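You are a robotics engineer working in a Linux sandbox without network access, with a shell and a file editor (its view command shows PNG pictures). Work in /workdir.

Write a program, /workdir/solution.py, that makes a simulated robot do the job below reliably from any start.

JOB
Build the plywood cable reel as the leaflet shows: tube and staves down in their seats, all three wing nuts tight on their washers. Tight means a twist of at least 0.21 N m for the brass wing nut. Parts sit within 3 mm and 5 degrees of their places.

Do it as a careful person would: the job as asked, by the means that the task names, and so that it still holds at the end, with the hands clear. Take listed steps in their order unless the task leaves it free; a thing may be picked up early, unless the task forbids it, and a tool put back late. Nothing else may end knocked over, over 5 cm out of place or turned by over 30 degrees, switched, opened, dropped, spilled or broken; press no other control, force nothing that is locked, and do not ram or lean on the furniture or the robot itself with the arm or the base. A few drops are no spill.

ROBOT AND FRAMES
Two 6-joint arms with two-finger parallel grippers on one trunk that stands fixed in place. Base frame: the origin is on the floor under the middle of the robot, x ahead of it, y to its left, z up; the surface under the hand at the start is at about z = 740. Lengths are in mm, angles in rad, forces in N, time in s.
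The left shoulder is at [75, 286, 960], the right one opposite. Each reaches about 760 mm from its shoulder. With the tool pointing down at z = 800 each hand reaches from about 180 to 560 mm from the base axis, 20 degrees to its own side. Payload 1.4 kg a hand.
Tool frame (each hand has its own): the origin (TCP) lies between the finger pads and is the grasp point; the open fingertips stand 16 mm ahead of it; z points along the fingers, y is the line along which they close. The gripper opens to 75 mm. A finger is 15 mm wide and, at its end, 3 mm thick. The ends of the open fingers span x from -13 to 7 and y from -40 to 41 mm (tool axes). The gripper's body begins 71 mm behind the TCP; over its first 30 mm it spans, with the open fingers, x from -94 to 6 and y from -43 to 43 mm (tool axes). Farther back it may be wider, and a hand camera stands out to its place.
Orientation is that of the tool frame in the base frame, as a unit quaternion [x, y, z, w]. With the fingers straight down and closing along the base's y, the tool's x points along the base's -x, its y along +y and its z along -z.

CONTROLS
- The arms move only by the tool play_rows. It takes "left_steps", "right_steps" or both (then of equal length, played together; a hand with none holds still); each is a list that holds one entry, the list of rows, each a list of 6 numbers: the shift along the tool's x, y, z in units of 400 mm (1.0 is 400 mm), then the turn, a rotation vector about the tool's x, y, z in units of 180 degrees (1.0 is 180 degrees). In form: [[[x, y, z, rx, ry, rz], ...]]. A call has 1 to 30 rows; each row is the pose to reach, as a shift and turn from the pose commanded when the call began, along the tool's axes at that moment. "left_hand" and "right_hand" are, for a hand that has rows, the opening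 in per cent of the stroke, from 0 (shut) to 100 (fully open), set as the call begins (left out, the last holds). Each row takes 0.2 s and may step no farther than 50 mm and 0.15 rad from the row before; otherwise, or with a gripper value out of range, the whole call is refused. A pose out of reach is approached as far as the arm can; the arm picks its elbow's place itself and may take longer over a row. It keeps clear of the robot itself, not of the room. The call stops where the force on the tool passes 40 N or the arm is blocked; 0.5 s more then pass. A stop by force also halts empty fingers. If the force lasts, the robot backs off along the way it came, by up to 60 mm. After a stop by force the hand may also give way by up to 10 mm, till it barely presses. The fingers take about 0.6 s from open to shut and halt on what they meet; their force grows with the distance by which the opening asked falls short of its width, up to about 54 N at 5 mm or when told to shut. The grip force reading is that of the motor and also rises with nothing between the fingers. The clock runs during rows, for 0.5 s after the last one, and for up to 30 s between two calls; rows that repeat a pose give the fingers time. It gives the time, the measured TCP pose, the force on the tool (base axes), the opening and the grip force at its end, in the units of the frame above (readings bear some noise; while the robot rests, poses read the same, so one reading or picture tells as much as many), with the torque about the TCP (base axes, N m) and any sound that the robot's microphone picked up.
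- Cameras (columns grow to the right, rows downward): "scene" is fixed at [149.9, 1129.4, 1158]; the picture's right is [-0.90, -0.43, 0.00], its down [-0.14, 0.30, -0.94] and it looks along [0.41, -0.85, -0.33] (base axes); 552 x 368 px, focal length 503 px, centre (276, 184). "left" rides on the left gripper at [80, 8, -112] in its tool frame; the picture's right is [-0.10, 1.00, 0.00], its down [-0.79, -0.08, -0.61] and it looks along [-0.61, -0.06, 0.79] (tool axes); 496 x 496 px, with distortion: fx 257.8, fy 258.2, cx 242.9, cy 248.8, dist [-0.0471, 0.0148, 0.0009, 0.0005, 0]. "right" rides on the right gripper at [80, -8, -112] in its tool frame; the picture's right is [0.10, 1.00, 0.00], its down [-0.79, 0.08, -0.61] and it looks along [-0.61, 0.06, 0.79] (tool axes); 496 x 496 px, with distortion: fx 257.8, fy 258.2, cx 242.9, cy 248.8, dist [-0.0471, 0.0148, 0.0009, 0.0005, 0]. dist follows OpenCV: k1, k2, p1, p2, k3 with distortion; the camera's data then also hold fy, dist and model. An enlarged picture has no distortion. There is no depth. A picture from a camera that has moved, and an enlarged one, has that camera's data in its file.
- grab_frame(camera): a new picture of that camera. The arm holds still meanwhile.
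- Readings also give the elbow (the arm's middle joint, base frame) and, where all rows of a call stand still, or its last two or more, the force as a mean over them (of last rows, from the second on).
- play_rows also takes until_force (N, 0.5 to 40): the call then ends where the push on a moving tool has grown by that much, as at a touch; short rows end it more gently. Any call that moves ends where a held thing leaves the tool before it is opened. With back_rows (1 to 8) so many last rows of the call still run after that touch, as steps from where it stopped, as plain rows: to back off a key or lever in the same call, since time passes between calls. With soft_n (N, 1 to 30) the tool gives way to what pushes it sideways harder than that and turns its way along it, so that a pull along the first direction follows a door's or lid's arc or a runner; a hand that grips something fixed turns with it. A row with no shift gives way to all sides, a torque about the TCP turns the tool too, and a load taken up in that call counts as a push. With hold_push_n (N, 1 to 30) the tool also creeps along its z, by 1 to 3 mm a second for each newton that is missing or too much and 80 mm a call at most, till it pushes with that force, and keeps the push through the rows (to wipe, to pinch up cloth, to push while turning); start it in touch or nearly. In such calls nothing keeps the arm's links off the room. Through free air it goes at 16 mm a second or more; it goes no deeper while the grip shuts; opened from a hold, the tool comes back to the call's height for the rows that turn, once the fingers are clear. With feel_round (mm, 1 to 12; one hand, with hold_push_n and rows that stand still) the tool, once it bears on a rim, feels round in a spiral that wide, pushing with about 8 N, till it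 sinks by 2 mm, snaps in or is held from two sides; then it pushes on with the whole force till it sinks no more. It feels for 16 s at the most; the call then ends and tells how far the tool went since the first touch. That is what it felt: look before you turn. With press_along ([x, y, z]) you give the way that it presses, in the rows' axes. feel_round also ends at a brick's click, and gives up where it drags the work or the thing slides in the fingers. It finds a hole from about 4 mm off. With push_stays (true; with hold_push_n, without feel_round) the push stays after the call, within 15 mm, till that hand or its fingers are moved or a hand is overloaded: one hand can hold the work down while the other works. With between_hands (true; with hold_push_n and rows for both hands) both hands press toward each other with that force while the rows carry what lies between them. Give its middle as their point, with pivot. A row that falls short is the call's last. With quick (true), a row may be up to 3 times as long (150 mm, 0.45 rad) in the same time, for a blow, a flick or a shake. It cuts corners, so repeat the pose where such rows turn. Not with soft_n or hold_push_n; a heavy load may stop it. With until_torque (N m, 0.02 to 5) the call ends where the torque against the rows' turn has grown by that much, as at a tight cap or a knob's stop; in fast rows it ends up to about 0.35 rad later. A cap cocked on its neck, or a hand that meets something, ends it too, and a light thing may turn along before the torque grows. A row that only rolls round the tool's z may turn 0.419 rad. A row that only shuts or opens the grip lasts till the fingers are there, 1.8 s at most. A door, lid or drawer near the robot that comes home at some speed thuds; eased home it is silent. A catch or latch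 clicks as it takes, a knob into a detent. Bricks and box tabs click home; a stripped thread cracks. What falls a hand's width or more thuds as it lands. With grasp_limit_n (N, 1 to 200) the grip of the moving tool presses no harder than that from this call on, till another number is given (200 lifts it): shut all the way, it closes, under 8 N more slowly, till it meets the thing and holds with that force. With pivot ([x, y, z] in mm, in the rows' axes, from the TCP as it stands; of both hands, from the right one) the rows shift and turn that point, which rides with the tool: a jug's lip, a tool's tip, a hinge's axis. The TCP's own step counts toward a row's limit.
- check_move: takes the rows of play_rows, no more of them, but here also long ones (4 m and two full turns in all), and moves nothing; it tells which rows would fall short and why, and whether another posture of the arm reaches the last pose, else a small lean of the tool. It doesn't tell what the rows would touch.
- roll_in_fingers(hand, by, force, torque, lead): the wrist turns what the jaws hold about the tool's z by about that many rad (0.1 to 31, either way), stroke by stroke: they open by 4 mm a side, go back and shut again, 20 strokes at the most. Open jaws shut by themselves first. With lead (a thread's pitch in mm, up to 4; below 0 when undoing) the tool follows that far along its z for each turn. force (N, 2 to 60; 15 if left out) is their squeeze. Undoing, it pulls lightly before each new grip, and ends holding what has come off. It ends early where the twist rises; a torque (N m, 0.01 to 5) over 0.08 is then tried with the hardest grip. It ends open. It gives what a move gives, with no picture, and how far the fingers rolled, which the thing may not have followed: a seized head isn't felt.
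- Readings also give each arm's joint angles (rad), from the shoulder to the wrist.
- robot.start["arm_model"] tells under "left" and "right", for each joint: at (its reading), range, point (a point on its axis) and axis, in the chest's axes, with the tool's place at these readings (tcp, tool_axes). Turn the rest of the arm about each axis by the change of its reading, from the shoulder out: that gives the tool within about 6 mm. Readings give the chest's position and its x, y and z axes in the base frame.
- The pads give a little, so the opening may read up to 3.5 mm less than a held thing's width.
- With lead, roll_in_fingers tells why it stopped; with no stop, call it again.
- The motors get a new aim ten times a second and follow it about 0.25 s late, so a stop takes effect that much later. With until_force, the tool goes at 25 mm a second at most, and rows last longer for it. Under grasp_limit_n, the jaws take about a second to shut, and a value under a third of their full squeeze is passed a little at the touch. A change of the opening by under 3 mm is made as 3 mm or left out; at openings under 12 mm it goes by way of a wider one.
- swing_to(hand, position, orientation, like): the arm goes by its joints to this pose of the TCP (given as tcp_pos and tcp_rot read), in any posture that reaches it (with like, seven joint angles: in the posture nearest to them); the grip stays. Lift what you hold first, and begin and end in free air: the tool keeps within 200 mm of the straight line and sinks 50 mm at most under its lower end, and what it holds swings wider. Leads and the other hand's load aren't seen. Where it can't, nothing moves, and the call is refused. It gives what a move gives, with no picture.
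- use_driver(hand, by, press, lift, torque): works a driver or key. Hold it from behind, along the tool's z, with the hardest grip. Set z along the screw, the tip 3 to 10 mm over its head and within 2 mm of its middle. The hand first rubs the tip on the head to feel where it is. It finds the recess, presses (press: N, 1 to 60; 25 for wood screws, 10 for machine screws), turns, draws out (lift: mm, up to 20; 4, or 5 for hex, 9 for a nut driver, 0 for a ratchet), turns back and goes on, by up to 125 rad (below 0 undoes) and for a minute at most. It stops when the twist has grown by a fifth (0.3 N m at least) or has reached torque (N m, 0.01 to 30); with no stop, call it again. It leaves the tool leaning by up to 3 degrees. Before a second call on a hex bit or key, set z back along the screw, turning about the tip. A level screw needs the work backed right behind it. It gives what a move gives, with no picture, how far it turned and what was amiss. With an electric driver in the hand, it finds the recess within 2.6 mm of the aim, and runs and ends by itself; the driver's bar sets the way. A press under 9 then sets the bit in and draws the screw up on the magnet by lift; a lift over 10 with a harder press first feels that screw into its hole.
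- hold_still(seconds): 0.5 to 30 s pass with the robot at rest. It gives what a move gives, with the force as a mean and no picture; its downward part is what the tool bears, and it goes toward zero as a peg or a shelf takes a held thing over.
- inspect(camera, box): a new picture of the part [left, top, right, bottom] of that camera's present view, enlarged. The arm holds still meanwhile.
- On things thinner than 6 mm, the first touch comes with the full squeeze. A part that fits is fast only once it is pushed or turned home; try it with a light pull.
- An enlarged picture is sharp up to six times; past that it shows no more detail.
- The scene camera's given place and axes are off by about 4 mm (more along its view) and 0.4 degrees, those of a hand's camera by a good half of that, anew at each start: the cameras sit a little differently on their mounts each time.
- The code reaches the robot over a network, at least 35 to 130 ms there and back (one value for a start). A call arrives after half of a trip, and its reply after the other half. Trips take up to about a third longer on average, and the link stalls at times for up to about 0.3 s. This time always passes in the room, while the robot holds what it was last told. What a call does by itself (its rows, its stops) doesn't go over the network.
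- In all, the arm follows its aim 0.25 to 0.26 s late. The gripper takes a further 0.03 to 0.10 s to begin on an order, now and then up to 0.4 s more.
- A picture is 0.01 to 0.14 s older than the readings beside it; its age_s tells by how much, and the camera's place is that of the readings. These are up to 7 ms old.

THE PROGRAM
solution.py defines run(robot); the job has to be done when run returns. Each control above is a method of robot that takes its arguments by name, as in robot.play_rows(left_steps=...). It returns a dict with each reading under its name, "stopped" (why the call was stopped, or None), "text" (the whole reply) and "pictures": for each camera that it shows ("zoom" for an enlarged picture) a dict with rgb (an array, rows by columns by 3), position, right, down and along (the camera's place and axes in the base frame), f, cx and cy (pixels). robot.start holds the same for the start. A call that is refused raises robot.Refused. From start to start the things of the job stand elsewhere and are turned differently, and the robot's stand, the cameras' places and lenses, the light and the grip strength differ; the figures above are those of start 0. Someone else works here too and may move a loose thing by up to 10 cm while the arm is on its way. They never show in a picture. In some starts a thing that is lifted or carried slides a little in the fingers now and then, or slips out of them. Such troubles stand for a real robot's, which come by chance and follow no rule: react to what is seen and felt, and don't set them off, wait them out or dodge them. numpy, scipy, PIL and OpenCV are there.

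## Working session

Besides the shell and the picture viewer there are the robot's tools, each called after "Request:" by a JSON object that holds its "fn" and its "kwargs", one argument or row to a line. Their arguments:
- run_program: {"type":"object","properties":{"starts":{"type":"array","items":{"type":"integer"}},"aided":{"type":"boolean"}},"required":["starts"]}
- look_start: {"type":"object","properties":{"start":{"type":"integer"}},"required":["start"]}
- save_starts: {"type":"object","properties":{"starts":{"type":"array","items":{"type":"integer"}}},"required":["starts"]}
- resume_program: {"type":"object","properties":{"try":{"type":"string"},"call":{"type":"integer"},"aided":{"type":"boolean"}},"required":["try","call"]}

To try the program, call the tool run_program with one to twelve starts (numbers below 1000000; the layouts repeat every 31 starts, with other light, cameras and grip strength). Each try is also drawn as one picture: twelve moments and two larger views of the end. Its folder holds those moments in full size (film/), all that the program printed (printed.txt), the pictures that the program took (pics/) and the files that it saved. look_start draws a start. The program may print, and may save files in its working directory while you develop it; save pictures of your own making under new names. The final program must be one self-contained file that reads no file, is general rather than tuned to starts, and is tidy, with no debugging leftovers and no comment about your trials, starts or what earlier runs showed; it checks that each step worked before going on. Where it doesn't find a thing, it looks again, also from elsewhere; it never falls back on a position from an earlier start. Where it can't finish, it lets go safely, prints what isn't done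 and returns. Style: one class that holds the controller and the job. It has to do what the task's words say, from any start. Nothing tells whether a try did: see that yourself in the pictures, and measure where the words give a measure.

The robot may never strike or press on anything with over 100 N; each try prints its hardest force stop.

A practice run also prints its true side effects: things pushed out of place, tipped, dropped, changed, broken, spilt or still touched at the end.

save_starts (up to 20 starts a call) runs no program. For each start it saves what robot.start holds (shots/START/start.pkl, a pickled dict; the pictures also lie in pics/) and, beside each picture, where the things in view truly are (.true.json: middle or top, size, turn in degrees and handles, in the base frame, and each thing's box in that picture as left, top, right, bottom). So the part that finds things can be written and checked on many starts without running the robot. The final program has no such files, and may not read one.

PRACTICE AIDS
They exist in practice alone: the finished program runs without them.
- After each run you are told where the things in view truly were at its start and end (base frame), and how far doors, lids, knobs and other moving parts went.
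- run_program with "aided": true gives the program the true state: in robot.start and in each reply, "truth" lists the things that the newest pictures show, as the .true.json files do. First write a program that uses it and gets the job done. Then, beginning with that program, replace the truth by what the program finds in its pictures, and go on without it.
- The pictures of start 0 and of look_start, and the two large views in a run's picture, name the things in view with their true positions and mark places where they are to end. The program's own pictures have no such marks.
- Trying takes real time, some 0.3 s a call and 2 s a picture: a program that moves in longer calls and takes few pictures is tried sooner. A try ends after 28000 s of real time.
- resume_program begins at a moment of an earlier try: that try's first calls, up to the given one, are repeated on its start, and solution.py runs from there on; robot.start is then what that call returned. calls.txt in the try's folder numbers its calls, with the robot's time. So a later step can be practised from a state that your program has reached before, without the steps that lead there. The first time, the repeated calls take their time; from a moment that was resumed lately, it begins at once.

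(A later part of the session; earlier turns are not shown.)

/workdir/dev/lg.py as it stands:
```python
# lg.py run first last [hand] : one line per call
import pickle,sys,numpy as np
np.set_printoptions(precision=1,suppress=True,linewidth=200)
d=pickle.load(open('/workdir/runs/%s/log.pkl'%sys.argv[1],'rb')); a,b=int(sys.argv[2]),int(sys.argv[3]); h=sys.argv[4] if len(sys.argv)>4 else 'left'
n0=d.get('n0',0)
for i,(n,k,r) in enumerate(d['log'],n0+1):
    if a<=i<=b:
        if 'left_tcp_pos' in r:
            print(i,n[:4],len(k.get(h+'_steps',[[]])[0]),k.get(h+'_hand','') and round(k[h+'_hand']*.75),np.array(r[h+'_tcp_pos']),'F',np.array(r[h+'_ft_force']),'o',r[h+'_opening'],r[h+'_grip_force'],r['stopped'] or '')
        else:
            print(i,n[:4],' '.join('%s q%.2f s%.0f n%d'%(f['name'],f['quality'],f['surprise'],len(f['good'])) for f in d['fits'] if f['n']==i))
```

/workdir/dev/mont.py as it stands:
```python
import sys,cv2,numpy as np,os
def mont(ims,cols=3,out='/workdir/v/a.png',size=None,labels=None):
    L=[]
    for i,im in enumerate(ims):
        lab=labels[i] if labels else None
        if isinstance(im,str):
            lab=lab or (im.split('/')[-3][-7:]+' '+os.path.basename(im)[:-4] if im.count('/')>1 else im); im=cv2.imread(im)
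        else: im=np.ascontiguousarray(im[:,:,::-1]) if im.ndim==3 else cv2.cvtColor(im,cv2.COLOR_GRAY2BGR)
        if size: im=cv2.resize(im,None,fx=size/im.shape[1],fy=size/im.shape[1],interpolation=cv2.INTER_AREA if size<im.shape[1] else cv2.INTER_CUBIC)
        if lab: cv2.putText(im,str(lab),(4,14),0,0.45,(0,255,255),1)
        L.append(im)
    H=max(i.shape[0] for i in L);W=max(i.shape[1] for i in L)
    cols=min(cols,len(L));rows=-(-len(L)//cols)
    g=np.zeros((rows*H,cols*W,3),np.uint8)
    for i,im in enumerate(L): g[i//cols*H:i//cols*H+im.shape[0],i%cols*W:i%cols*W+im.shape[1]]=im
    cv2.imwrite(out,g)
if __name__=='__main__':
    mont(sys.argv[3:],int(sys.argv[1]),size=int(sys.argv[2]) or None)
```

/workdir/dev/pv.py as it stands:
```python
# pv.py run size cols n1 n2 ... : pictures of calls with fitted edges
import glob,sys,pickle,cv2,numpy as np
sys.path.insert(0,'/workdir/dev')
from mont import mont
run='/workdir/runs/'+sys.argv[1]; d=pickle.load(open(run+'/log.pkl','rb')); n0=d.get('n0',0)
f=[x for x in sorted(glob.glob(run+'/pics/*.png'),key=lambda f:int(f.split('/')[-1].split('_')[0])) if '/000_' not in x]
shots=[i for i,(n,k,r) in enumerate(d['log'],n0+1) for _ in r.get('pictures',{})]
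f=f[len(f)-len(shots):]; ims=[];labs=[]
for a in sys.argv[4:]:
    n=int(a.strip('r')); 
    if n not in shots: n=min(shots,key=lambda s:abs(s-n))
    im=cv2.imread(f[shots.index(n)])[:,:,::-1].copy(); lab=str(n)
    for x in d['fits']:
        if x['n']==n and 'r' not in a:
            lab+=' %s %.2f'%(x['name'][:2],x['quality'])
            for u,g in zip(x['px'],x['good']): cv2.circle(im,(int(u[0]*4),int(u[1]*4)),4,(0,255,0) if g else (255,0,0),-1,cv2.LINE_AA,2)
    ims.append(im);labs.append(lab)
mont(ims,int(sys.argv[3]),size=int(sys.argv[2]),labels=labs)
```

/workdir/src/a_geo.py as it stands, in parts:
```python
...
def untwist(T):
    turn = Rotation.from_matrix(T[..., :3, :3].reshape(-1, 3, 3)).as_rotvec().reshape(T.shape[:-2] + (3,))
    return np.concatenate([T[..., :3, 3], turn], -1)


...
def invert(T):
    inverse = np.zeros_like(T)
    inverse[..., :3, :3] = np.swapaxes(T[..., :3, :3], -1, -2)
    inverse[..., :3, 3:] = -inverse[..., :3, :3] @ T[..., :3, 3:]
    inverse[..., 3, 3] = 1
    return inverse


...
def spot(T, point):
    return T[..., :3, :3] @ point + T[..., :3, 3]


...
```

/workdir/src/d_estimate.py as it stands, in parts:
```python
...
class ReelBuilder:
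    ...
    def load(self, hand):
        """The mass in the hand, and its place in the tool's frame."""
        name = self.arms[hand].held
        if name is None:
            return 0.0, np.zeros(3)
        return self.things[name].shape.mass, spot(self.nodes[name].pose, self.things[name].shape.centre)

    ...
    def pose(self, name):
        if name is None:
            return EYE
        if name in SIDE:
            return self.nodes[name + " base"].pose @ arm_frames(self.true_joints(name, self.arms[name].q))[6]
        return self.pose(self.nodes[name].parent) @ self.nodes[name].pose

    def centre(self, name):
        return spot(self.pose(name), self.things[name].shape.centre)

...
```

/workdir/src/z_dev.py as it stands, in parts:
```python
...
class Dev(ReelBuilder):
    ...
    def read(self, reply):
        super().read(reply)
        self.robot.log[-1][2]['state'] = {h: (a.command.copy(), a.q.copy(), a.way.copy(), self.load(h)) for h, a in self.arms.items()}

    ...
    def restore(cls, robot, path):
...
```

View /workdir/v/a.png

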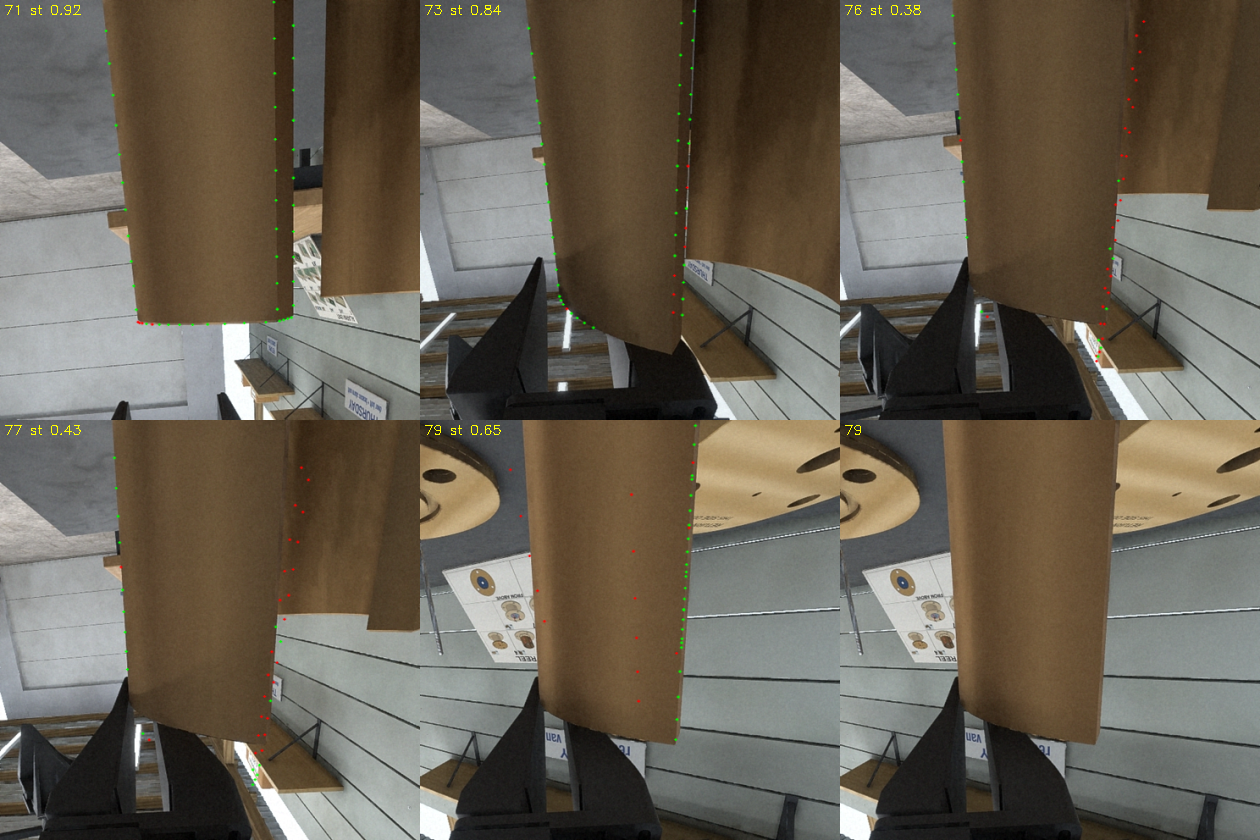

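```bash
cd /workdir; cat dev/replay.py | head -40; cat > /tmp/a79.py <<'E'
exec(open('/workdir/dev/replay.py').read())
class R: n=0; t=0
print=_print
b=Dev.restore(R(),'/workdir/runs/044_start79/snap_0080.pkl'); b.say=print
th=b.things['stave 2']; g=th.grasp
print('held err',untwist(invert(invert(g.pose))@b.nodes['stave 2'].pose)*[1,1,1,57,57,57], 'in tool', untwist(b.nodes['stave 2'].pose@g.pose)*[1,1,1,57,57,57])
print(b.centre('stave 2'), b.pose('stave 2')[:3,:3])
d=pickle.load(open('/workdir/runs/044_start79/log.pkl','rb'))
for f in d['fits']:
    if f['n']>=71 and f['name']=='stave 2':
        P=b.nodes['left camera'].pose@f['pose']
        print(f['n'],round(f['quality'],2),round(f['surprise']),untwist(P@g.pose)*[1,1,1,57,57,57])
E
python3 /tmp/a79.py
```

```text
import time,sys,glob,json,pickle,os
sys.path.insert(0,'/workdir/dev')
for f in sorted(glob.glob('/workdir/src/*.py')): 
    pass
_src=''.join(open(f).read() for f in sorted(glob.glob('/workdir/src/[a-z]_*.py')))
open('/tmp/all_%d.py'%os.getpid(),'w').write(_src)
exec(compile(_src,'/tmp/all_%d.py'%os.getpid(),'exec'))
from mont import mont
class Replay:
    class Refused(Exception): pass
    def __init__(self,run):
        d=pickle.load(open(run+'/log.pkl','rb')); self.start=d['start']; self.log=d['log']; self.i=0
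        self.pics=[f for f in sorted(glob.glob(run+'/pics/*.png'),key=lambda f:int(f.split('/')[-1].split('_')[0])) if not os.path.basename(f).startswith('000')]; self.k=0
    def __getattr__(self,name):
        def call(**k):
            n,a,r=self.log[self.i]; self.i+=1
            assert n==name,(n,name,self.i)
            r=dict(r); r['pictures']={c:dict(p) for c,p in r.get('pictures',{}).items()}
            for p in r['pictures'].values():
                p['rgb']=cv2.imread(self.pics[self.k])[:,:,::-1].copy(); self.k+=1
            return r
        return call
NAMES={'bottom flange with tie rods':'reel','arbor tube':'tube','drum stave':'stave','top flange':'top','hub plate':'hub','wide washer':'washer','brass wing nut':'nut','hardware board':'board'}
def truth(start):
    out={}
    for f in glob.glob(f'/workdir/shots/{start%31}/pics/*.true.json'):
        for t in json.load(open(f))['things']: out[(t['name'],tuple(t['centre']))]=t
    return list(out.values())
def run_truth(b):
    out={}
    for r in [b.robot.start]+[e[2] for e in b.robot.log]:
        for t in r.get('truth',[]): out[(t['name'],tuple(t['centre']))]=t
    return list(out.values())
def bbox_centre(b,name):
    sh=b.things[name].shape; return spot(b.pose(name),(sh.low+sh.high)/2+[0,0,11*(name=='reel')])
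def compare(b,tr):
    out=[]; off=bbox_centre(b,'reel')-[x for x in tr if NAMES.get(x['name'])=='reel'][0]['centre']
    for name,t in b.things.items():
        c=bbox_centre(b,name)-off*(name!='reel'); cand=[x for x in tr if NAMES.get(x['name'])==t.kind]
        if not cand: out.append(f'{name}: ? {c.round()}'); continue
held err [-162.25  357.87  323.79  -65.87    2.87    3.24] in tool [-382.97  161.18  365.77   -3.98   65.87    1.7 ]
[ 797.67  356.53 1149.69] [[-0.49  0.41  0.77]
 [-0.87 -0.15 -0.47]
 [-0.08 -0.9   0.43]]
71 0.92 1 [29.69 -3.63 41.45  0.63  0.17  1.29]
73 0.84 5 [ 2.94 -0.75  1.71  0.48  0.42  0.92]
76 0.38 8 [3.9  0.51 1.06 2.63 2.94 4.45]
77 0.43 1 [ 9.62  1.09 -1.02 -0.76  6.7   3.83]
79 0.65 25 [  6.5   18.1   -8.91 -19.7   18.    -8.95]
```

```bash
cd /workdir; grep -v "twist\|stroke" runs/044_start86/steps.txt | cut -c1-200 | head -24; python3 dev/lg.py 044_start86 382 427 left | cut -c1-200; python3 dev/pv.py 044_start86 400 4 384 386 390 396 402 406 408 410 412 414 415 417
```

```text
[21 17s] survey 
[32 50s] stationed [437. 269. 747.]
[32 50s] plan nut 2 r219/45
!!    STOP 40 stopped in row 4 (right hand): the held thing left the tool; the commanded pose is now the measured one
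!! the move was cut short: stopped in row 4 (right hand): the held thing left the tool; the commanded pose is now the measured one
[41 72s] RECOVER
[48 82s] find nut 2 0.79 [344.  24. 749.] 88
[48 82s] plan nut 2 r3/6
!! the jaws missed the nut 2
[56 102s] RECOVER
[58 105s] plan nut 2 r2/7
[60 107s] plan nut 2 r5/6
!! the jaws missed the nut 2
[68 124s] RECOVER
[70 127s] plan nut 2 r4/7
!! the nut 2 is not where it was
[72 129s] RECOVER
[79 141s] find nut 2 0.85 [324.  36. 747.] 112
[79 141s] plan nut 2 r106/18
[88 166s] plan nut 2 r370/13
[99 185s] find nut 2 0.91 [ 450. -278.  745.] 111
[99 185s] END nut 2 
[99 185s] plan tube l16/12
[111 206s] plan tube l528/11 l2/0
382 insp top q0.96 s0 n69 rod 0 q0.81 s0 n63 rod 1 q0.70 s0 n60 rod 2 q0.64 s0 n61 hub q0.91 s1 n162
383 play 15 36 [424.8 -41.1 813.6] F [-0.6  2.6  1.3] o 36.0 0.1 
384 insp washer 2 q1.00 s12 n58
385 play 15 36 [457.6 -37.4 818. ] F [-9.7  7.4  0.3] o 36.0 0.0 
386 insp washer 2 q1.00 s1 n58
387 play 8  [465.2 -49.  782.3] F [-8.4  6.5  1.9] o 36.0 0.1 
388 play 2  [462.7 -51.9 783.3] F [-5.2  2.1 -1.1] o 36.0 0.0 
389 play 7  [461.8 -51.5 774.1] F [-9.1  6.4  6.1] o 36.0 0.1 
390 insp washer 2 q1.00 s1 n58
391 play 3  [468.9 -50.1 786.3] F [ 5.6 -5.9 -2.4] o 36.0 0.1 
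392 play 3  [467.7 -50.6 784.5] F [ 0.5 -0.9  4.1] o 36.0 0.0 
393 play 3  [466.7 -52.1 785.2] F [ 2.9 -3.4  0.9] o 36.0 0.1 
394 play 3  [465.1 -49.5 781.9] F [-0.8  0.   3.3] o 36.0 0.0 
395 play 7  [463.7 -46.8 773.5] F [-9.4  7.2  5.6] o 35.9 0.1 
396 insp washer 2 q1.00 s0 n52
397 play 4  [465.9 -51.6 781.9] F [ 8.7 -5.9 -2.4] o 36.0 0.0 
398 play 2  [463.1 -49.8 780.8] F [-4.   2.4 -2.1] o 36.0 0.0 
399 play 2  [463.6 -50.1 780.9] F [-4.9  3.5 -1.4] o 36.0 0.1 
400 play 2  [463.7 -52.2 781.8] F [-1.1 -0.4 -0.7] o 36.0 0.0 
401 play 7  [461.9 -50.8 773.8] F [-10.1   6.6   5.8] o 35.9 0.1 
402 insp washer 2 q1.00 s0 n58
403 play 1 0.0 [462.2 -52.9 774.3] F [-6.2  4.5  6.2] o 0.0 38.4 
404 play 1 36 [462.2 -53.7 776. ] F [ 2.9 -3.1  0.7] o 36.0 0.0 
405 play 1 36 [465.7 -57.8 782.8] F [ 0.3  0.1 -0.1] o 36.0 0.1 
406 play 9  [457.  -38.5 817.6] F [-1.  -0.8 -3.9] o 36.0 0.0 
407 play 6 36 [459.  -38.1 818.3] F [ 8.9 -5.7 -1.2] o 36.0 0.0 
408 insp washer 2 q0.12 s1 n58
409 play 17  [ 297.6  374.9 1000.2] F [5.3 0.5 3.1] o 36.0 0.0 
410 play 0  [ 297.3  375.  1000. ] F [4.5 0.6 2.8] o 36.0 0.0 
411 grab washer 2 q1.00 s0 n47
412 insp washer 2 q1.00 s0 n47
413 play 0  [297.1 375.  999.9] F [5.5 1.2 2.5] o 36.0 0.1 
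414 grab washer 2 q1.00 s0 n43
415 insp washer 2 q1.00 s1 n44
416 play 0  [296.4 375.  999.6] F [4.7 1.  2.8] o 36.0 0.1 
417 play 30 36 [354.3 -17.7 803.8] F [-5.4  1.6  2.2] o 36.0 0.1 
418 play 6 36 [453.4   6.3 814.2] F [-7.9  2.8  1.7] o 36.0 0.2 
419 insp washer 2 q0.68 s0 n37
420 play 8  [454.7 -15.8 779.2] F [-4.9  3.4  1.6] o 36.0 0.0 
421 play 2  [455.4 -20.3 781.1] F [-1.8  1.  -0.8] o 36.0 0.2 
422 play 2  [453.4 -18.7 779.8] F [-2.1  0.6 -0.9] o 36.0 0.0 
423 play 6  [449.8 -18.3 767.3] F [-4.5  1.8  4.7] o 36.0 0.1 
424 insp 
425 play 1 0.0 [449.6 -18.8 767.2] F [-3.8  2.3  4.3] o 20.6 49.8 
426 play 10  [452.2   4.  813.7] F [ 5.4 -3.3 -2.1] o 20.6 49.8 
427 insp washer 2 q0.76 s10 n37
```

View /workdir/v/a.png

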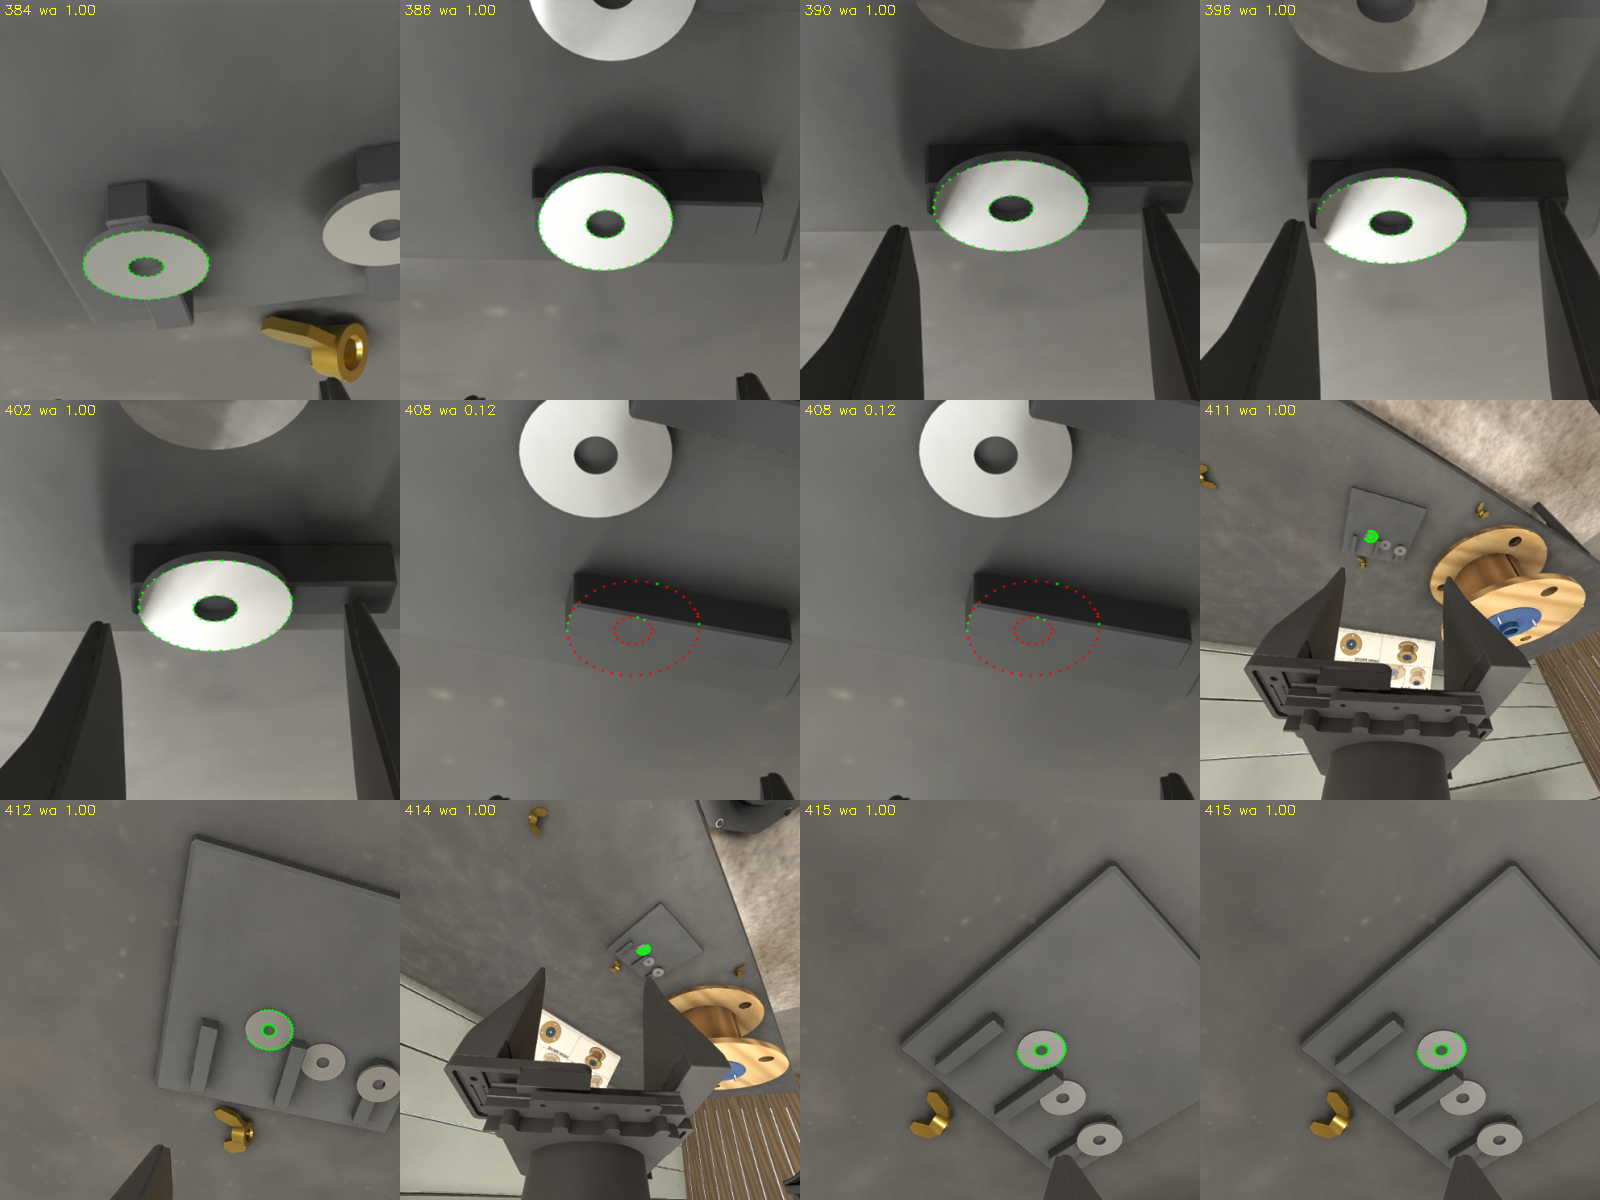

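```bash
cd /workdir; python3 dev/lg.py 044_start86 33 99 right | cut -c1-170; python3 dev/pv.py 044_start86 400 4 34 44 45 48 50 54 58 60 62 66 70 76
```

```text
33 play 0  [ 266.3 -441.7  998.5] F [ 3.3 -1.7  1.8] o 75.0 0.1 
34 play 18 50 [315.5  35.6 800.5] F [ 1.  -0.5  3.6] o 50.0 0.1 
35 insp nut 2 q0.98 s2 n127
36 play 8  [325.8  29.7 766. ] F [-0.6  3.4  5.8] o 49.9 0.0 
37 play 2  [329.   29.3 766.7] F [0.2 0.2 0. ] o 50.0 0.1 
38 play 6  [328.3  29.5 764.9] F [-5.2 -4.6 10.1] o 49.9 0.1 
39 play 1 0.0 [334.5  27.8 763.3] F [-3.1 -2.1  8.8] o 3.1 30.4 
40 play 9  [324.2  30.4 775.5] F [ 0.7 -0.6 -0.2] o 0.0 38.9 stopped in row 4 (right hand): the held thing left the tool; the commanded pose is now the measured one
41 swin 0  [324.8  30.  775.7] F [-1.4 -1.7 -0.8] o 0.0 38.9 
42 play 18  [ 266.7 -440.5  999.4] F [ 4.9 -1.4  3. ] o 0.0 38.6 
43 play 0  [ 266.6 -440.5  999.3] F [ 4.7 -1.7  2.7] o 0.0 38.7 
44 grab nut 2 q0.79 s0 n86
45 insp nut 2 q0.74 s0 n87
46 play 0  [ 266.5 -440.5  999.2] F [ 5.4 -1.9  3. ] o 0.0 38.6 
47 grab nut 2 q0.74 s0 n88
48 insp nut 2 q0.78 s0 n79
49 play 0  [ 266.1 -440.6  998.7] F [ 5.4 -1.7  1.7] o 0.0 38.8 
50 play 18 47 [352.2  33.9 815.2] F [-5.8 -7.4  0.9] o 46.6 0.1 
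51 insp nut 2 q0.84 s1 n85
52 play 9  [353.2  35.2 769.6] F [ 1.1 -1.3  2.1] o 46.6 0.1 
53 play 5  [352.6  33.9 766.1] F [-4.7 -5.5  5.6] o 46.6 0.0 
54 insp nut 2 q0.87 s2 n84
55 play 1 0.0 [354.6  37.9 766.1] F [-1.5 -1.8  5. ] o 7.4 39.1 
56 play 1 47 [354.9  38.1 767.6] F [2.4 1.8 0.7] o 47.4 0.1 
57 play 1 47 [356.4  39.5 770.9] F [ 3.2  2.4 -1.2] o 47.4 0.0 
58 play 9  [350.6  32.1 813.2] F [ 0.8 -0.5 -3.6] o 47.4 0.0 
59 play 4 47 [353.3  29.6 812.9] F [-7.3 -5.1  0.1] o 47.4 0.0 
60 insp nut 2 q0.88 s2 n91
61 play 27 47 [351.5  26.8 811.7] F [ 4.5  5.6 -1.7] o 47.4 0.2 
62 insp nut 2 q0.95 s4 n85
63 play 9  [349.5  34.1 771.1] F [ 0.9 -0.1  3.2] o 47.4 0.0 
64 play 2  [351.   35.3 771.9] F [ 2.7  2.4 -0.6] o 47.4 0.0 
65 play 5  [349.6  32.8 765.8] F [-2.4 -4.3  6.2] o 47.4 0.1 
66 insp nut 2 q0.99 s1 n78
67 play 1 0.0 [351.5  34.9 766.4] F [-2.2 -2.6  6.9] o 0.0 0.5 
68 play 1 47 [351.4  35.4 767.7] F [2.8 1.  0. ] o 46.7 0.1 
69 play 1 47 [352.3  35.3 769.1] F [-0.3  0.2 -1.4] o 46.7 0.1 
70 play 9  [353.8  29.  816. ] F [-0.1  1.6 -2.8] o 46.7 0.1 
71 play 4 47 [349.4  32.2 816.6] F [-4.  -7.4  1.4] o 46.7 0.1 
72 insp nut 2 q0.24 s13 n107
73 play 28  [ 265.9 -442.6 1000.6] F [ 3.9 -2.2  3.4] o 46.7 0.0 
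74 play 0  [ 265.7 -442.7 1000.5] F [ 4.2 -2.3  2. ] o 46.7 0.0 
75 grab nut 2 q0.85 s0 n110
76 insp nut 2 q0.85 s0 n110
77 play 0  [ 265.6 -442.7 1000.4] F [ 4.7 -2.5  1.9] o 46.7 0.1 
78 grab nut 2 q0.77 s0 n109
79 insp nut 2 q0.93 s0 n109
80 play 0  [ 265.6 -442.7 1000.1] F [ 4.3 -1.7  2.9] o 46.7 0.2 
81 play 30 50 [316.6  41.3 811.9] F [0.  0.7 2.9] o 49.7 0.0 
82 play 2 50 [314.2  46.5 805.3] F [ 0.8 -1.   2.2] o 49.7 0.1 
83 insp nut 2 q0.89 s0 n107
84 play 9  [319.8  53.4 763.3] F [-0.6  0.3  2.9] o 49.7 0.0 
85 play 2  [322.3  51.3 764.3] F [ 1.5 -0.7 -0.3] o 49.7 0.0 
86 play 5  [322.   48.7 759.2] F [-3.2 -5.6  6. ] o 49.7 0.1 
87 play 1 0.0 [323.6  48.8 761.3] F [-1.  -1.5  7.4] o 11.2 29.2 
88 play 9  [316.   51.3 807.8] F [ 1.2  0.7 -3.1] o 11.0 28.2 
89 play 25  [ 462.8 -279.1  805.3] F [-9.5 -0.8  0.9] o 10.9 27.9 
90 play 8  [ 460.6 -280.3  760.7] F [0.  1.3 0.9] o 10.9 27.7 
91 play 5  [ 458.7 -280.1  756.5] F [-4.8 -0.3  5.2] o 10.9 27.5 
92 play 1 50 [ 458.3 -278.5  756. ] F [-6.6 -0.4  0.1] o 49.9 0.0 
93 play 9  [ 463.  -277.2  805.6] F [ 0.4 -0.1 -4. ] o 49.9 0.0 
94 play 9 75 [ 341.  -230.5  987.1] F [ 5.5 -0.2  2.6] o 74.9 0.0 
95 grab nut 2 q0.92 s0 n109
96 insp nut 2 q0.90 s0 n109
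97 play 7 75 [ 346.7 -343.3  987.1] F [6.9 1.2 2.3] o 74.9 0.0 
98 grab nut 2 q0.85 s1 n109
99 insp nut 2 q0.87 s4 n109
```

View /workdir/v/a.png

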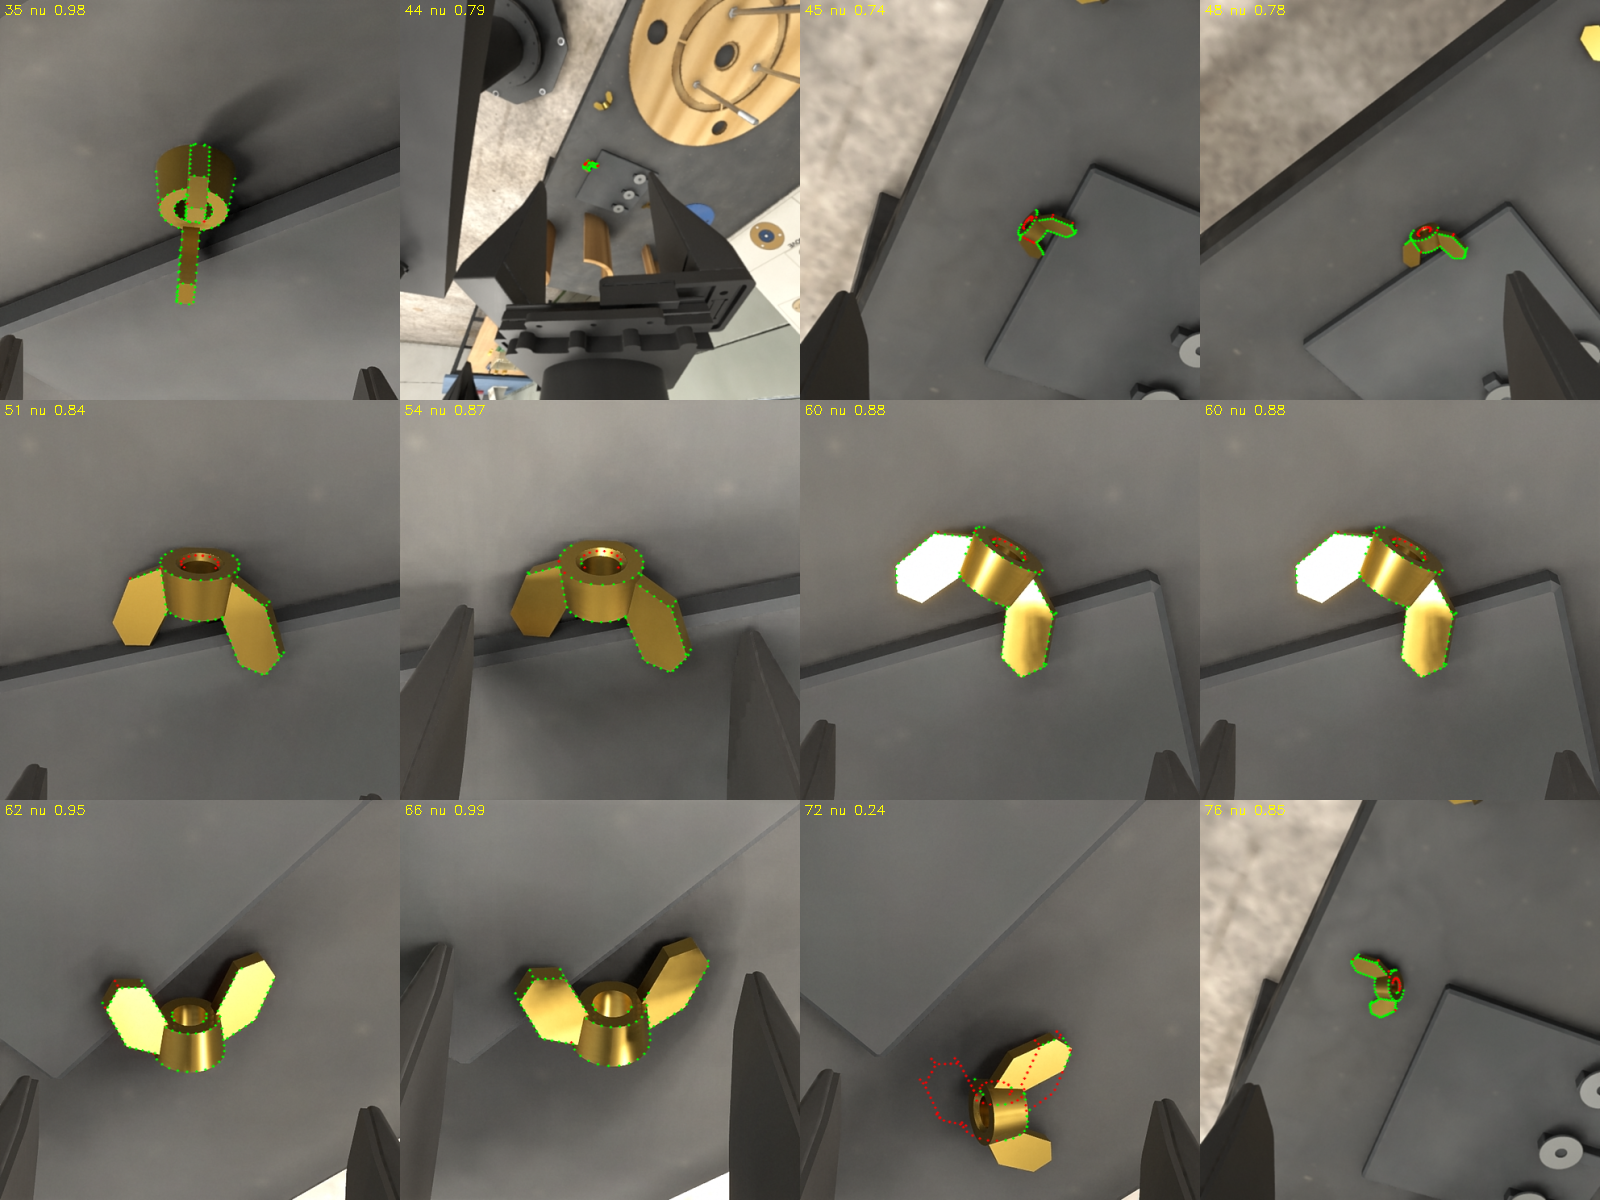

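```bash
cd /workdir; cat > /tmp/a86.py <<'E'
exec(open('/workdir/dev/replay.py').read())
class R: n=0; t=0
print=_print
for s in (21,382,478,558):
    b=Dev.restore(R(),'/workdir/runs/044_start86/snap_%04d.pkl'%s); b.say=print
    print(s,{h:a.held for h,a in b.arms.items()},[(n,spot(invert(b.pose('board')),b.centre(n)).round(1), b.things[n].lost, b.things[n].checked) for n in b.things if 'washer' in n], b.centre('board').round())
E
python3 /tmp/a86.py; python3 - <<'E'
import json,glob
for f in glob.glob('/workdir/shots/0/pics/*.true.json')[:3]:
    for t in json.load(open(f))['things']:
        if 'board' in t['name'] or 'washer' in t['name']: print(t)
E
grep -h regrasp runs/04[4]*/steps.txt runs/03[2478]*/steps.txt | awk '{print $3,$4,$5,$6,$7,$8,$9}' | tr -d '[]' | sort | awk '{printf "%s; ", $0}' | cut -c1-5000; echo; python3 dev/lg.py 044_start86 478 564 | cut -c1-150
```

```text
21 {'left': None, 'right': None} [('washer 0', array([35. ,  0. , 16.8]), False, False), ('washer 1', array([34.9, 44. , 16.9]), False, False), ('washer 2', array([ 35. , -43.9,  16.7]), False, False)] [408.   8. 744.]
382 {'left': None, 'right': None} [('washer 0', array([33.8, -0.2, 16.6]), False, False), ('washer 1', array([33.7, 43.7, 16.7]), False, False), ('washer 2', array([ 33.9, -44.2,  16.8]), False, False)] [408.   8. 744.]
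478 {'left': None, 'right': None} [('washer 0', array([33.5, -0.2, 16.6]), False, False), ('washer 1', array([33.4, 43.7, 16.7]), False, False), ('washer 2', array([ -7.8, 297.2, 146.5]), False, True)] [408.   8. 744.]
558 {'left': None, 'right': 'washer 0'} [('washer 0', array([31.8, -2.8, 56.6]), False, False), ('washer 1', array([33. , 42.8, 16.6]), False, False), ('washer 2', array([ -8.1, 296.4, 146.5]), False, True)] [408.   8. 744.]
{'name': 'wide washer', 'centre': [450.0, -31.0, 757.0], 'size': [23.0, 22.0, 2.0], 'yaw': -90.0, 'tilt': 0, 'foot_top_z': [756.0, 758.0]}
{'name': 'wide washer', 'centre': [450.0, -119.0, 757.0], 'size': [23.0, 22.0, 2.0], 'yaw': -90.0, 'tilt': 0, 'foot_top_z': [756.0, 758.0]}
{'name': 'hardware board', 'centre': [415.0, -75.0, 748.0], 'size': [130.0, 130.0, 16.0], 'yaw': -90.0, 'tilt': 0, 'foot_top_z': [740.0, 756.0], 'box': [355, 168, 419, 194]}
{'name': 'wide washer', 'centre': [450.0, -31.0, 757.0], 'size': [23.0, 22.0, 2.0], 'yaw': -90.0, 'tilt': 0, 'foot_top_z': [756.0, 758.0], 'box': [341, 235, 357, 248]}
{'name': 'wide washer', 'centre': [450.0, -119.0, 757.0], 'size': [23.0, 22.0, 2.0], 'yaw': -90.0, 'tilt': 0, 'foot_top_z': [756.0, 758.0], 'box': [284, 228, 300, 241]}
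{'name': 'hardware board', 'centre': [415.0, -75.0, 748.0], 'size': [130.0, 130.0, 16.0], 'yaw': -90.0, 'tilt': 0, 'foot_top_z': [740.0, 756.0], 'box': [272, 161, 390, 255]}
{'name': 'wide washer', 'centre': [450.0, -31.0, 757.0], 'size': [23.0, 22.0, 2.0], 'yaw': -90.0, 'tilt': 0, 'foot_top_z': [756.0, 758.0], 'box': [186, 240, 196, 250]}
{'name': 'wide washer', 'centre': [450.0, -119.0, 757.0], 'size': [23.0, 22.0, 2.0], 'yaw': -90.0, 'tilt': 0, 'foot_top_z': [756.0, 758.0], 'box': [133, 242, 146, 252]}
{'name': 'hardware board', 'centre': [415.0, -75.0, 748.0], 'size': [130.0, 130.0, 16.0], 'yaw': -90.0, 'tilt': 0, 'foot_top_z': [740.0, 756.0], 'box': [109, 187, 204, 256]}
hub regrasp  2.36 -0.8 13.88 ; hub regrasp  3.82 1.57 12.55 ; hub regrasp  4.83 -1.33 11.05 ; hub regrasp -2.97 0.28 18.98  ; hub regrasp -4.27 0.23 19.85  ; nut 1 regrasp  2.5 -0.44 14.8; nut 1 regrasp -2.32 1.09 17.33 ; nut 2 regrasp  2.38 1.3 17.17; nut 2 regrasp  2.84 -1.3 13.26; washer 0 regrasp  3.33 -1.44 15.27; washer 0 regrasp  4.74 1.15 23.04; washer 1 regrasp -2.33 -0.78 14.52 ; washer 2 regrasp  4.73 -4.67 22.35; washer 2 regrasp  7.83 -1.42 21.51; washer 2 regrasp  8.89 -1.72 20.89; washer 2 regrasp -2.78 0.18 15.63 ; 

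478 insp top q1.00 s1 n37 hub q0.94 s0 n53 rod 0 q0.65 s0 n55 washer 2 q0.98 s1 n48
479 play 12 36 [427.8   3.8 811.8] F [-6.   6.1  1.3] o 35.6 0.0 
480 insp washer 0 q0.65 s3 n31
481 play 8  [444.2   5.4 780.2] F [-4.7  3.8  2.5] o 35.6 0.2 
482 play 2  [444.5   7.4 780.7] F [-2.1  1.9  0.3] o 35.6 0.0 
483 play 7  [442.7   9.  771. ] F [-5.5  5.6  7.9] o 35.5 0.1 
484 insp washer 0 q0.48 s2 n44
485 play 1 36 [444.4   9.8 772.2] F [-5.8  4.1  2. ] o 35.5 0.0 
486 play 9  [426.1  11.4 814. ] F [ 5.2 -3.7 -3.3] o 35.6 0.0 
487 play 11 75 [391.  141.3 987.1] F [ 0.1 -1.2 -3.6] o 74.6 0.0 
488 grab washer 0 q1.00 s0 n26
489 insp washer 0 q1.00 s0 n32
490 play 7 75 [305.7  26.6 986.6] F [-3.   4.  -1.9] o 74.6 0.0 
491 grab washer 0 q0.96 s0 n26
492 insp washer 0 q1.00 s1 n26
493 play 9 36 [443.5   8.1 814. ] F [-8.1  5.5 -0.2] o 35.6 0.1 
494 insp washer 0 q0.97 s0 n29
495 play 8  [461.1   7.7 781.8] F [-1.4 -0.3  3.2] o 35.6 0.0 
496 play 2  [458.2   8.8 782.1] F [ 0.2 -0.8 -0.3] o 35.6 0.0 
497 play 7  [455.4  10.5 772.6] F [-8.   6.9  5.9] o 35.5 0.1 
498 insp washer 0 q1.00 s3 n27
499 play 2  [459.4   7.8 778.4] F [ 5.4 -5.5 -1.6] o 35.6 0.0 
500 play 2  [457.7   8.  777.4] F [-0.3 -1.3 -0.2] o 35.6 0.1 
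501 play 6  [454.  10. 765.] F [-6.6  5.4  4.7] o 35.6 0.5 
502 insp washer 0 q1.00 s0 n32
503 play 1 0.0 [454.6  10.3 765.4] F [-5.3  4.6  4.8] o 28.6 49.8 
504 play 1 36 [454.7   9.6 766.6] F [-0.1 -0.7  0.4] o 35.6 0.0 
505 play 1 36 [453.9   9.1 766.5] F [-3.8  2.9  0. ] o 35.6 0.1 
506 play 9  [442.3  10.  812.7] F [ 0.2  1.  -4. ] o 35.6 0.0 
507 play 16  [298.1 375.2 997.9] F [4.8 0.7 2.9] o 35.6 0.1 
508 play 0  [297.4 375.  997.2] F [4.3 0.6 2.4] o 35.6 0.1 
509 insp washer 0 q1.00 s1 n16
510 play 0  [297.2 375.  997.1] F [5.1 0.4 2.5] o 35.6 0.0 
511 play 0  [297.1 375.  997. ] F [4.4 0.  2. ] o 35.6 0.0 
512 insp 
513 play 0  [297. 375. 997.] F [ 5.  -0.7  2.3] o 35.6 0.1 
514 play 0  [296.8 375.1 996.8] F [4.6 0.1 2. ] o 35.6 0.1 
515 insp washer 0 q0.97 s3 n40
516 play 0  [295.3 374.8 996.4] F [2.4 0.8 0.6] o 35.6 0.0 
517 play 0  [295.2 374.8 996.4] F [2.3 1.  1.3] o 35.6 0.1 
518 play 0  [295.1 374.7 996.4] F [2.8 0.2 1.3] o 35.6 0.0 
519 play 0  [295.1 374.7 996.4] F [ 3.4 -0.3  2.2] o 35.6 0.1 
520 play 0  [295.  374.7 996.4] F [2.7 0.7 0.4] o 35.6 0.0 
521 play 0  [294.5 374.6 996.2] F [2.7 0.2 0.4] o 35.6 0.0 
522 insp washer 0 q0.95 s0 n22
523 play 0  [294.4 374.6 996.2] F [ 2.1 -0.1  0.3] o 35.6 0.0 
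524 play 0  [294.4 374.6 996.2] F [1.8 0.3 0.3] o 35.6 0.0 
525 play 0  [294.3 374.6 996.2] F [2.4 0.6 0.8] o 35.6 0.0 
526 play 0  [294.3 374.6 996.2] F [1.8 0.4 0.6] o 35.6 0.1 
527 play 0  [294.3 374.6 996.2] F [2.4 0.3 1.3] o 35.6 0.2 
528 play 0  [294.2 374.6 996.2] F [ 2.6 -0.4  0.2] o 35.6 0.1 
529 play 0  [294.2 374.5 996.2] F [2.3 0.6 1.4] o 35.6 0.1 
530 play 0  [294.1 374.5 996.2] F [2.2 0.  0.6] o 35.6 0.1 
531 play 0  [294.  374.5 996.2] F [1.6 0.5 0.8] o 35.6 0.1 
532 play 16 36 [460.1  12.  817. ] F [-5.   4.7  1.1] o 35.6 0.1 
533 insp washer 0 q1.00 s12 n28
534 play 15  [292.7 370.4 996.2] F [4.7 0.7 2.3] o 35.6 0.2 
535 play 0  [292.2 370.8 996. ] F [ 4.9 -0.2  2.1] o 35.6 0.0 
536 insp washer 0 q1.00 s2 n17
537 play 0  [291.2 370.9 995.7] F [3.7 1.2 1.6] o 35.6 0.1 
538 insp washer 0 q1.00 s8 n19
539 play 0  [291.2 370.9 995.7] F [3.  0.8 1. ] o 35.6 0.1 
540 play 0  [291.1 370.9 995.7] F [3.9 0.7 1.5] o 35.6 0.0 
541 play 0  [291.1 370.9 995.7] F [2.9 1.1 0.7] o 35.6 0.0 
542 insp 
543 play 0  [291.  370.9 995.6] F [2.8 0.  1.1] o 35.6 0.1 
544 play 0  [291.  371.  995.6] F [ 2.5 -0.3  1.4] o 35.6 0.1 
545 insp washer 0 q1.00 s2 n36
546 play 0  [290.4 371.2 995.6] F [ 2.6 -0.1  0.3] o 35.6 0.1 
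547 play 0  [290.3 371.2 995.6] F [ 2.5 -0.2  0.9] o 35.6 0.0 
548 play 0  [290.3 371.2 995.6] F [ 1.2 -1.   0.5] o 35.6 0.1 
549 play 0  [290.3 371.2 995.6] F [ 1.9 -0.2  1.1] o 35.6 0.1 
550 play 0  [290.3 371.2 995.6] F [2.1 0.2 0.6] o 35.6 0.0 
551 play 0  [290.2 371.3 995.6] F [ 1.2 -0.2  0.6] o 35.6 0.0 
552 insp washer 0 q1.00 s2 n26
553 play 0  [290.1 371.4 995.7] F [1.6 0.1 0.1] o 35.6 0.0 
554 insp washer 0 q1.00 s8 n34
555 play 0  [290.1 371.4 995.7] F [ 2.7 -0.3  0.3] o 35.6 0.1 
556 play 0  [290.1 371.4 995.7] F [ 1.7 -0.4 -0.2] o 35.6 0.1 
557 play 0  [290.1 371.4 995.7] F [ 1.3  1.  -0.3] o 35.6 0.1 
558 play 0  [290.  371.4 995.8] F [ 2.   0.7 -0.5] o 35.6 0.0 
559 play 0  [290.  371.6 995.9] F [0.9 0.  0.6] o 35.6 0.0 
560 play 0  [290.  371.6 996. ] F [ 0.2 -0.6  0.7] o 35.6 0.1 
561 play 0  [290.  371.6 996. ] F [ 1.4 -0.1  0.6] o 35.6 0.0 
562 play 0  [290.  371.6 996. ] F [ 0.6  0.6 -0.7] o 35.6 0.1 
563 play 0  [290.  371.6 996. ] F [ 1.3 -0.4  0.3] o 35.6 0.0 
564 play 0  [290.  371.7 996. ] F [0.7 0.5 0.3] o 35.6 0.0 
```

```bash
cd /workdir; python3 dev/lg.py 044_start86 506 564 right | cut -c1-150; python3 dev/pv.py 044_start86 400 4 480 484 494 502 509 515 522 536 538 542 552 554
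```

```text
506 play 0  [ 264.1 -437.7 1000.4] F [ 0.8 -1.9 -0.3] o 75.0 0.2 
507 play 0  [ 264.  -437.5 1000.5] F [ 1.8 -0.2  0.3] o 75.0 0.1 
508 play 20 36 [451.8   5.3 817.7] F [-6.8 -4.9  1.7] o 36.0 0.2 
509 insp washer 0 q1.00 s1 n16
510 play 8  [458.2  25.4 784.4] F [-6.2 -4.6  2.6] o 36.0 0.1 
511 play 7  [454.1  22.8 770.2] F [-2.3 -3.   5.3] o 36.0 0.2 
512 insp 
513 play 1 0.0 [454.   23.3 770.1] F [-7.3 -4.8  4.8] o 20.6 50.1 
514 play 9  [450.6   6.6 818.3] F [ 6.2  4.7 -2.4] o 20.5 49.4 
515 insp washer 0 q0.97 s3 n40
516 play 3  [455.3  18.2 818.7] F [-7.6 -5.1  0.9] o 20.5 49.9 
517 play 9  [455.9  23.3 775.3] F [ 0.3 -0.6  2.7] o 20.5 50.5 
518 play 5  [455.7  22.6 770.3] F [-6.5 -4.4  5.2] o 20.6 49.7 
519 play 1 36 [456.   22.4 771. ] F [-0.2 -0.8  2.4] o 35.5 0.0 
520 play 9  [453.5   5.9 817.8] F [ 6.1  4.6 -3.1] o 35.6 0.0 
521 play 6 40 [447.9   5.6 818.8] F [ 7.3  3.  -2.2] o 39.6 0.0 
522 insp washer 0 q0.95 s0 n22
523 play 8  [461.9  25.2 786.5] F [-5.3 -4.   1.8] o 39.6 0.1 
524 play 2  [461.8  25.8 787.7] F [-2.8 -1.5 -0.2] o 39.6 0.1 
525 play 2  [461.   26.1 787.4] F [ 0.4 -0.2 -0.1] o 39.6 0.0 
526 play 7  [458.   23.9 771.7] F [-5.  -4.   5.3] o 39.5 0.2 
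527 play 1 0.0 [458.3  24.3 770.5] F [-4.9 -2.1  5.1] o 0.0 38.6 
528 play 1 40 [459.9  25.9 772.9] F [-0.9 -1.2  0.4] o 39.8 0.0 
529 play 1 40 [461.2  25.6 774.4] F [-0.2  0.  -0.2] o 40.0 0.1 
530 play 9  [450.4   6.8 819.2] F [ 5.4  5.3 -2.8] o 40.0 0.0 
531 play 19  [ 265.1 -441.2  999.5] F [ 4.1 -1.2  1.8] o 40.0 0.1 
532 play 0  [ 264.7 -440.7  999.4] F [ 4.3 -2.3  2.2] o 40.0 0.1 
533 insp washer 0 q1.00 s12 n28
534 play 0  [ 263.3 -440.4  998.9] F [ 3.1 -1.2  1.5] o 40.0 0.0 
535 play 28 40 [454.9   8.3 815.7] F [-10.4  -4.6   0.8] o 40.0 0.2 
536 insp washer 0 q1.00 s2 n17
537 play 6 36 [444.9   6.8 817.6] F [ 9.   2.9 -2.2] o 36.0 0.1 
538 insp washer 0 q1.00 s8 n19
539 play 8  [444.4  26.2 782.3] F [ 1.3 -0.3  2.9] o 36.0 0.0 
540 play 2  [444.4  23.8 782.3] F [-4.7 -3.2 -0.3] o 36.0 0.0 
541 play 6  [440.6  20.5 769. ] F [-5.8 -3.3  5.3] o 36.0 0.0 
542 insp 
543 play 1 0.0 [441.3  20.9 769. ] F [-6.3 -3.1  5.2] o 20.6 49.8 
544 play 10  [444.2   4.1 819.3] F [-1.4  0.6 -4. ] o 20.6 49.7 
545 insp washer 0 q1.00 s2 n36
546 play 3  [438.1  18.5 816.9] F [-6.3 -4.7  1.4] o 20.6 49.8 
547 play 9  [439.7  23.3 772.5] F [ 0.3 -0.9  3.5] o 20.6 49.9 
548 play 5  [439.5  23.  768.7] F [-7.3 -3.7  5.2] o 20.6 50.3 
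549 play 1 36 [439.6  23.5 769.8] F [-6.1 -3.3  1.7] o 35.6 0.0 
550 play 9  [443.7   8.7 818.9] F [-0.1  0.9 -3.8] o 35.6 0.1 
551 play 6 40 [450.8   5.8 817.1] F [-9.4 -3.2  0.9] o 39.6 0.1 
552 insp washer 0 q1.00 s2 n26
553 play 3 40 [451.6  10.7 815.4] F [11.   3.8 -1.4] o 39.6 0.0 
554 insp washer 0 q1.00 s8 n34
555 play 8  [446.1  30.2 782.5] F [-0.4 -1.4  2.5] o 39.6 0.1 
556 play 7  [442.4  27.4 768.1] F [-3.1 -2.1  4.3] o 39.6 0.1 
557 play 1 0.0 [442.5  28.  768. ] F [-7.  -3.6  5.5] o 20.5 50.0 
558 play 10  [449.6  10.8 817. ] F [-0.4  0.8 -3.9] o 20.5 50.3 
559 play 3  [447.2  26.3 823.3] F [-1.5 -1.2 -1.1] o 20.5 49.8 
560 play 9  [443.2  29.5 775.7] F [0.7 0.  2.4] o 20.5 49.6 
561 play 5  [441.8  28.2 768.3] F [-3.  -3.1  5. ] o 20.6 50.0 
562 play 1 40 [441.2  27.5 769.2] F [3.4 2.4 1.8] o 39.5 0.0 
563 play 9  [449.9  11.7 817.7] F [ 0.   1.4 -3.8] o 39.6 0.0 
564 play 26  [ 269.  -440.6 1001.3] F [ 4.2 -1.7  3.4] o 39.6 0.1 
```

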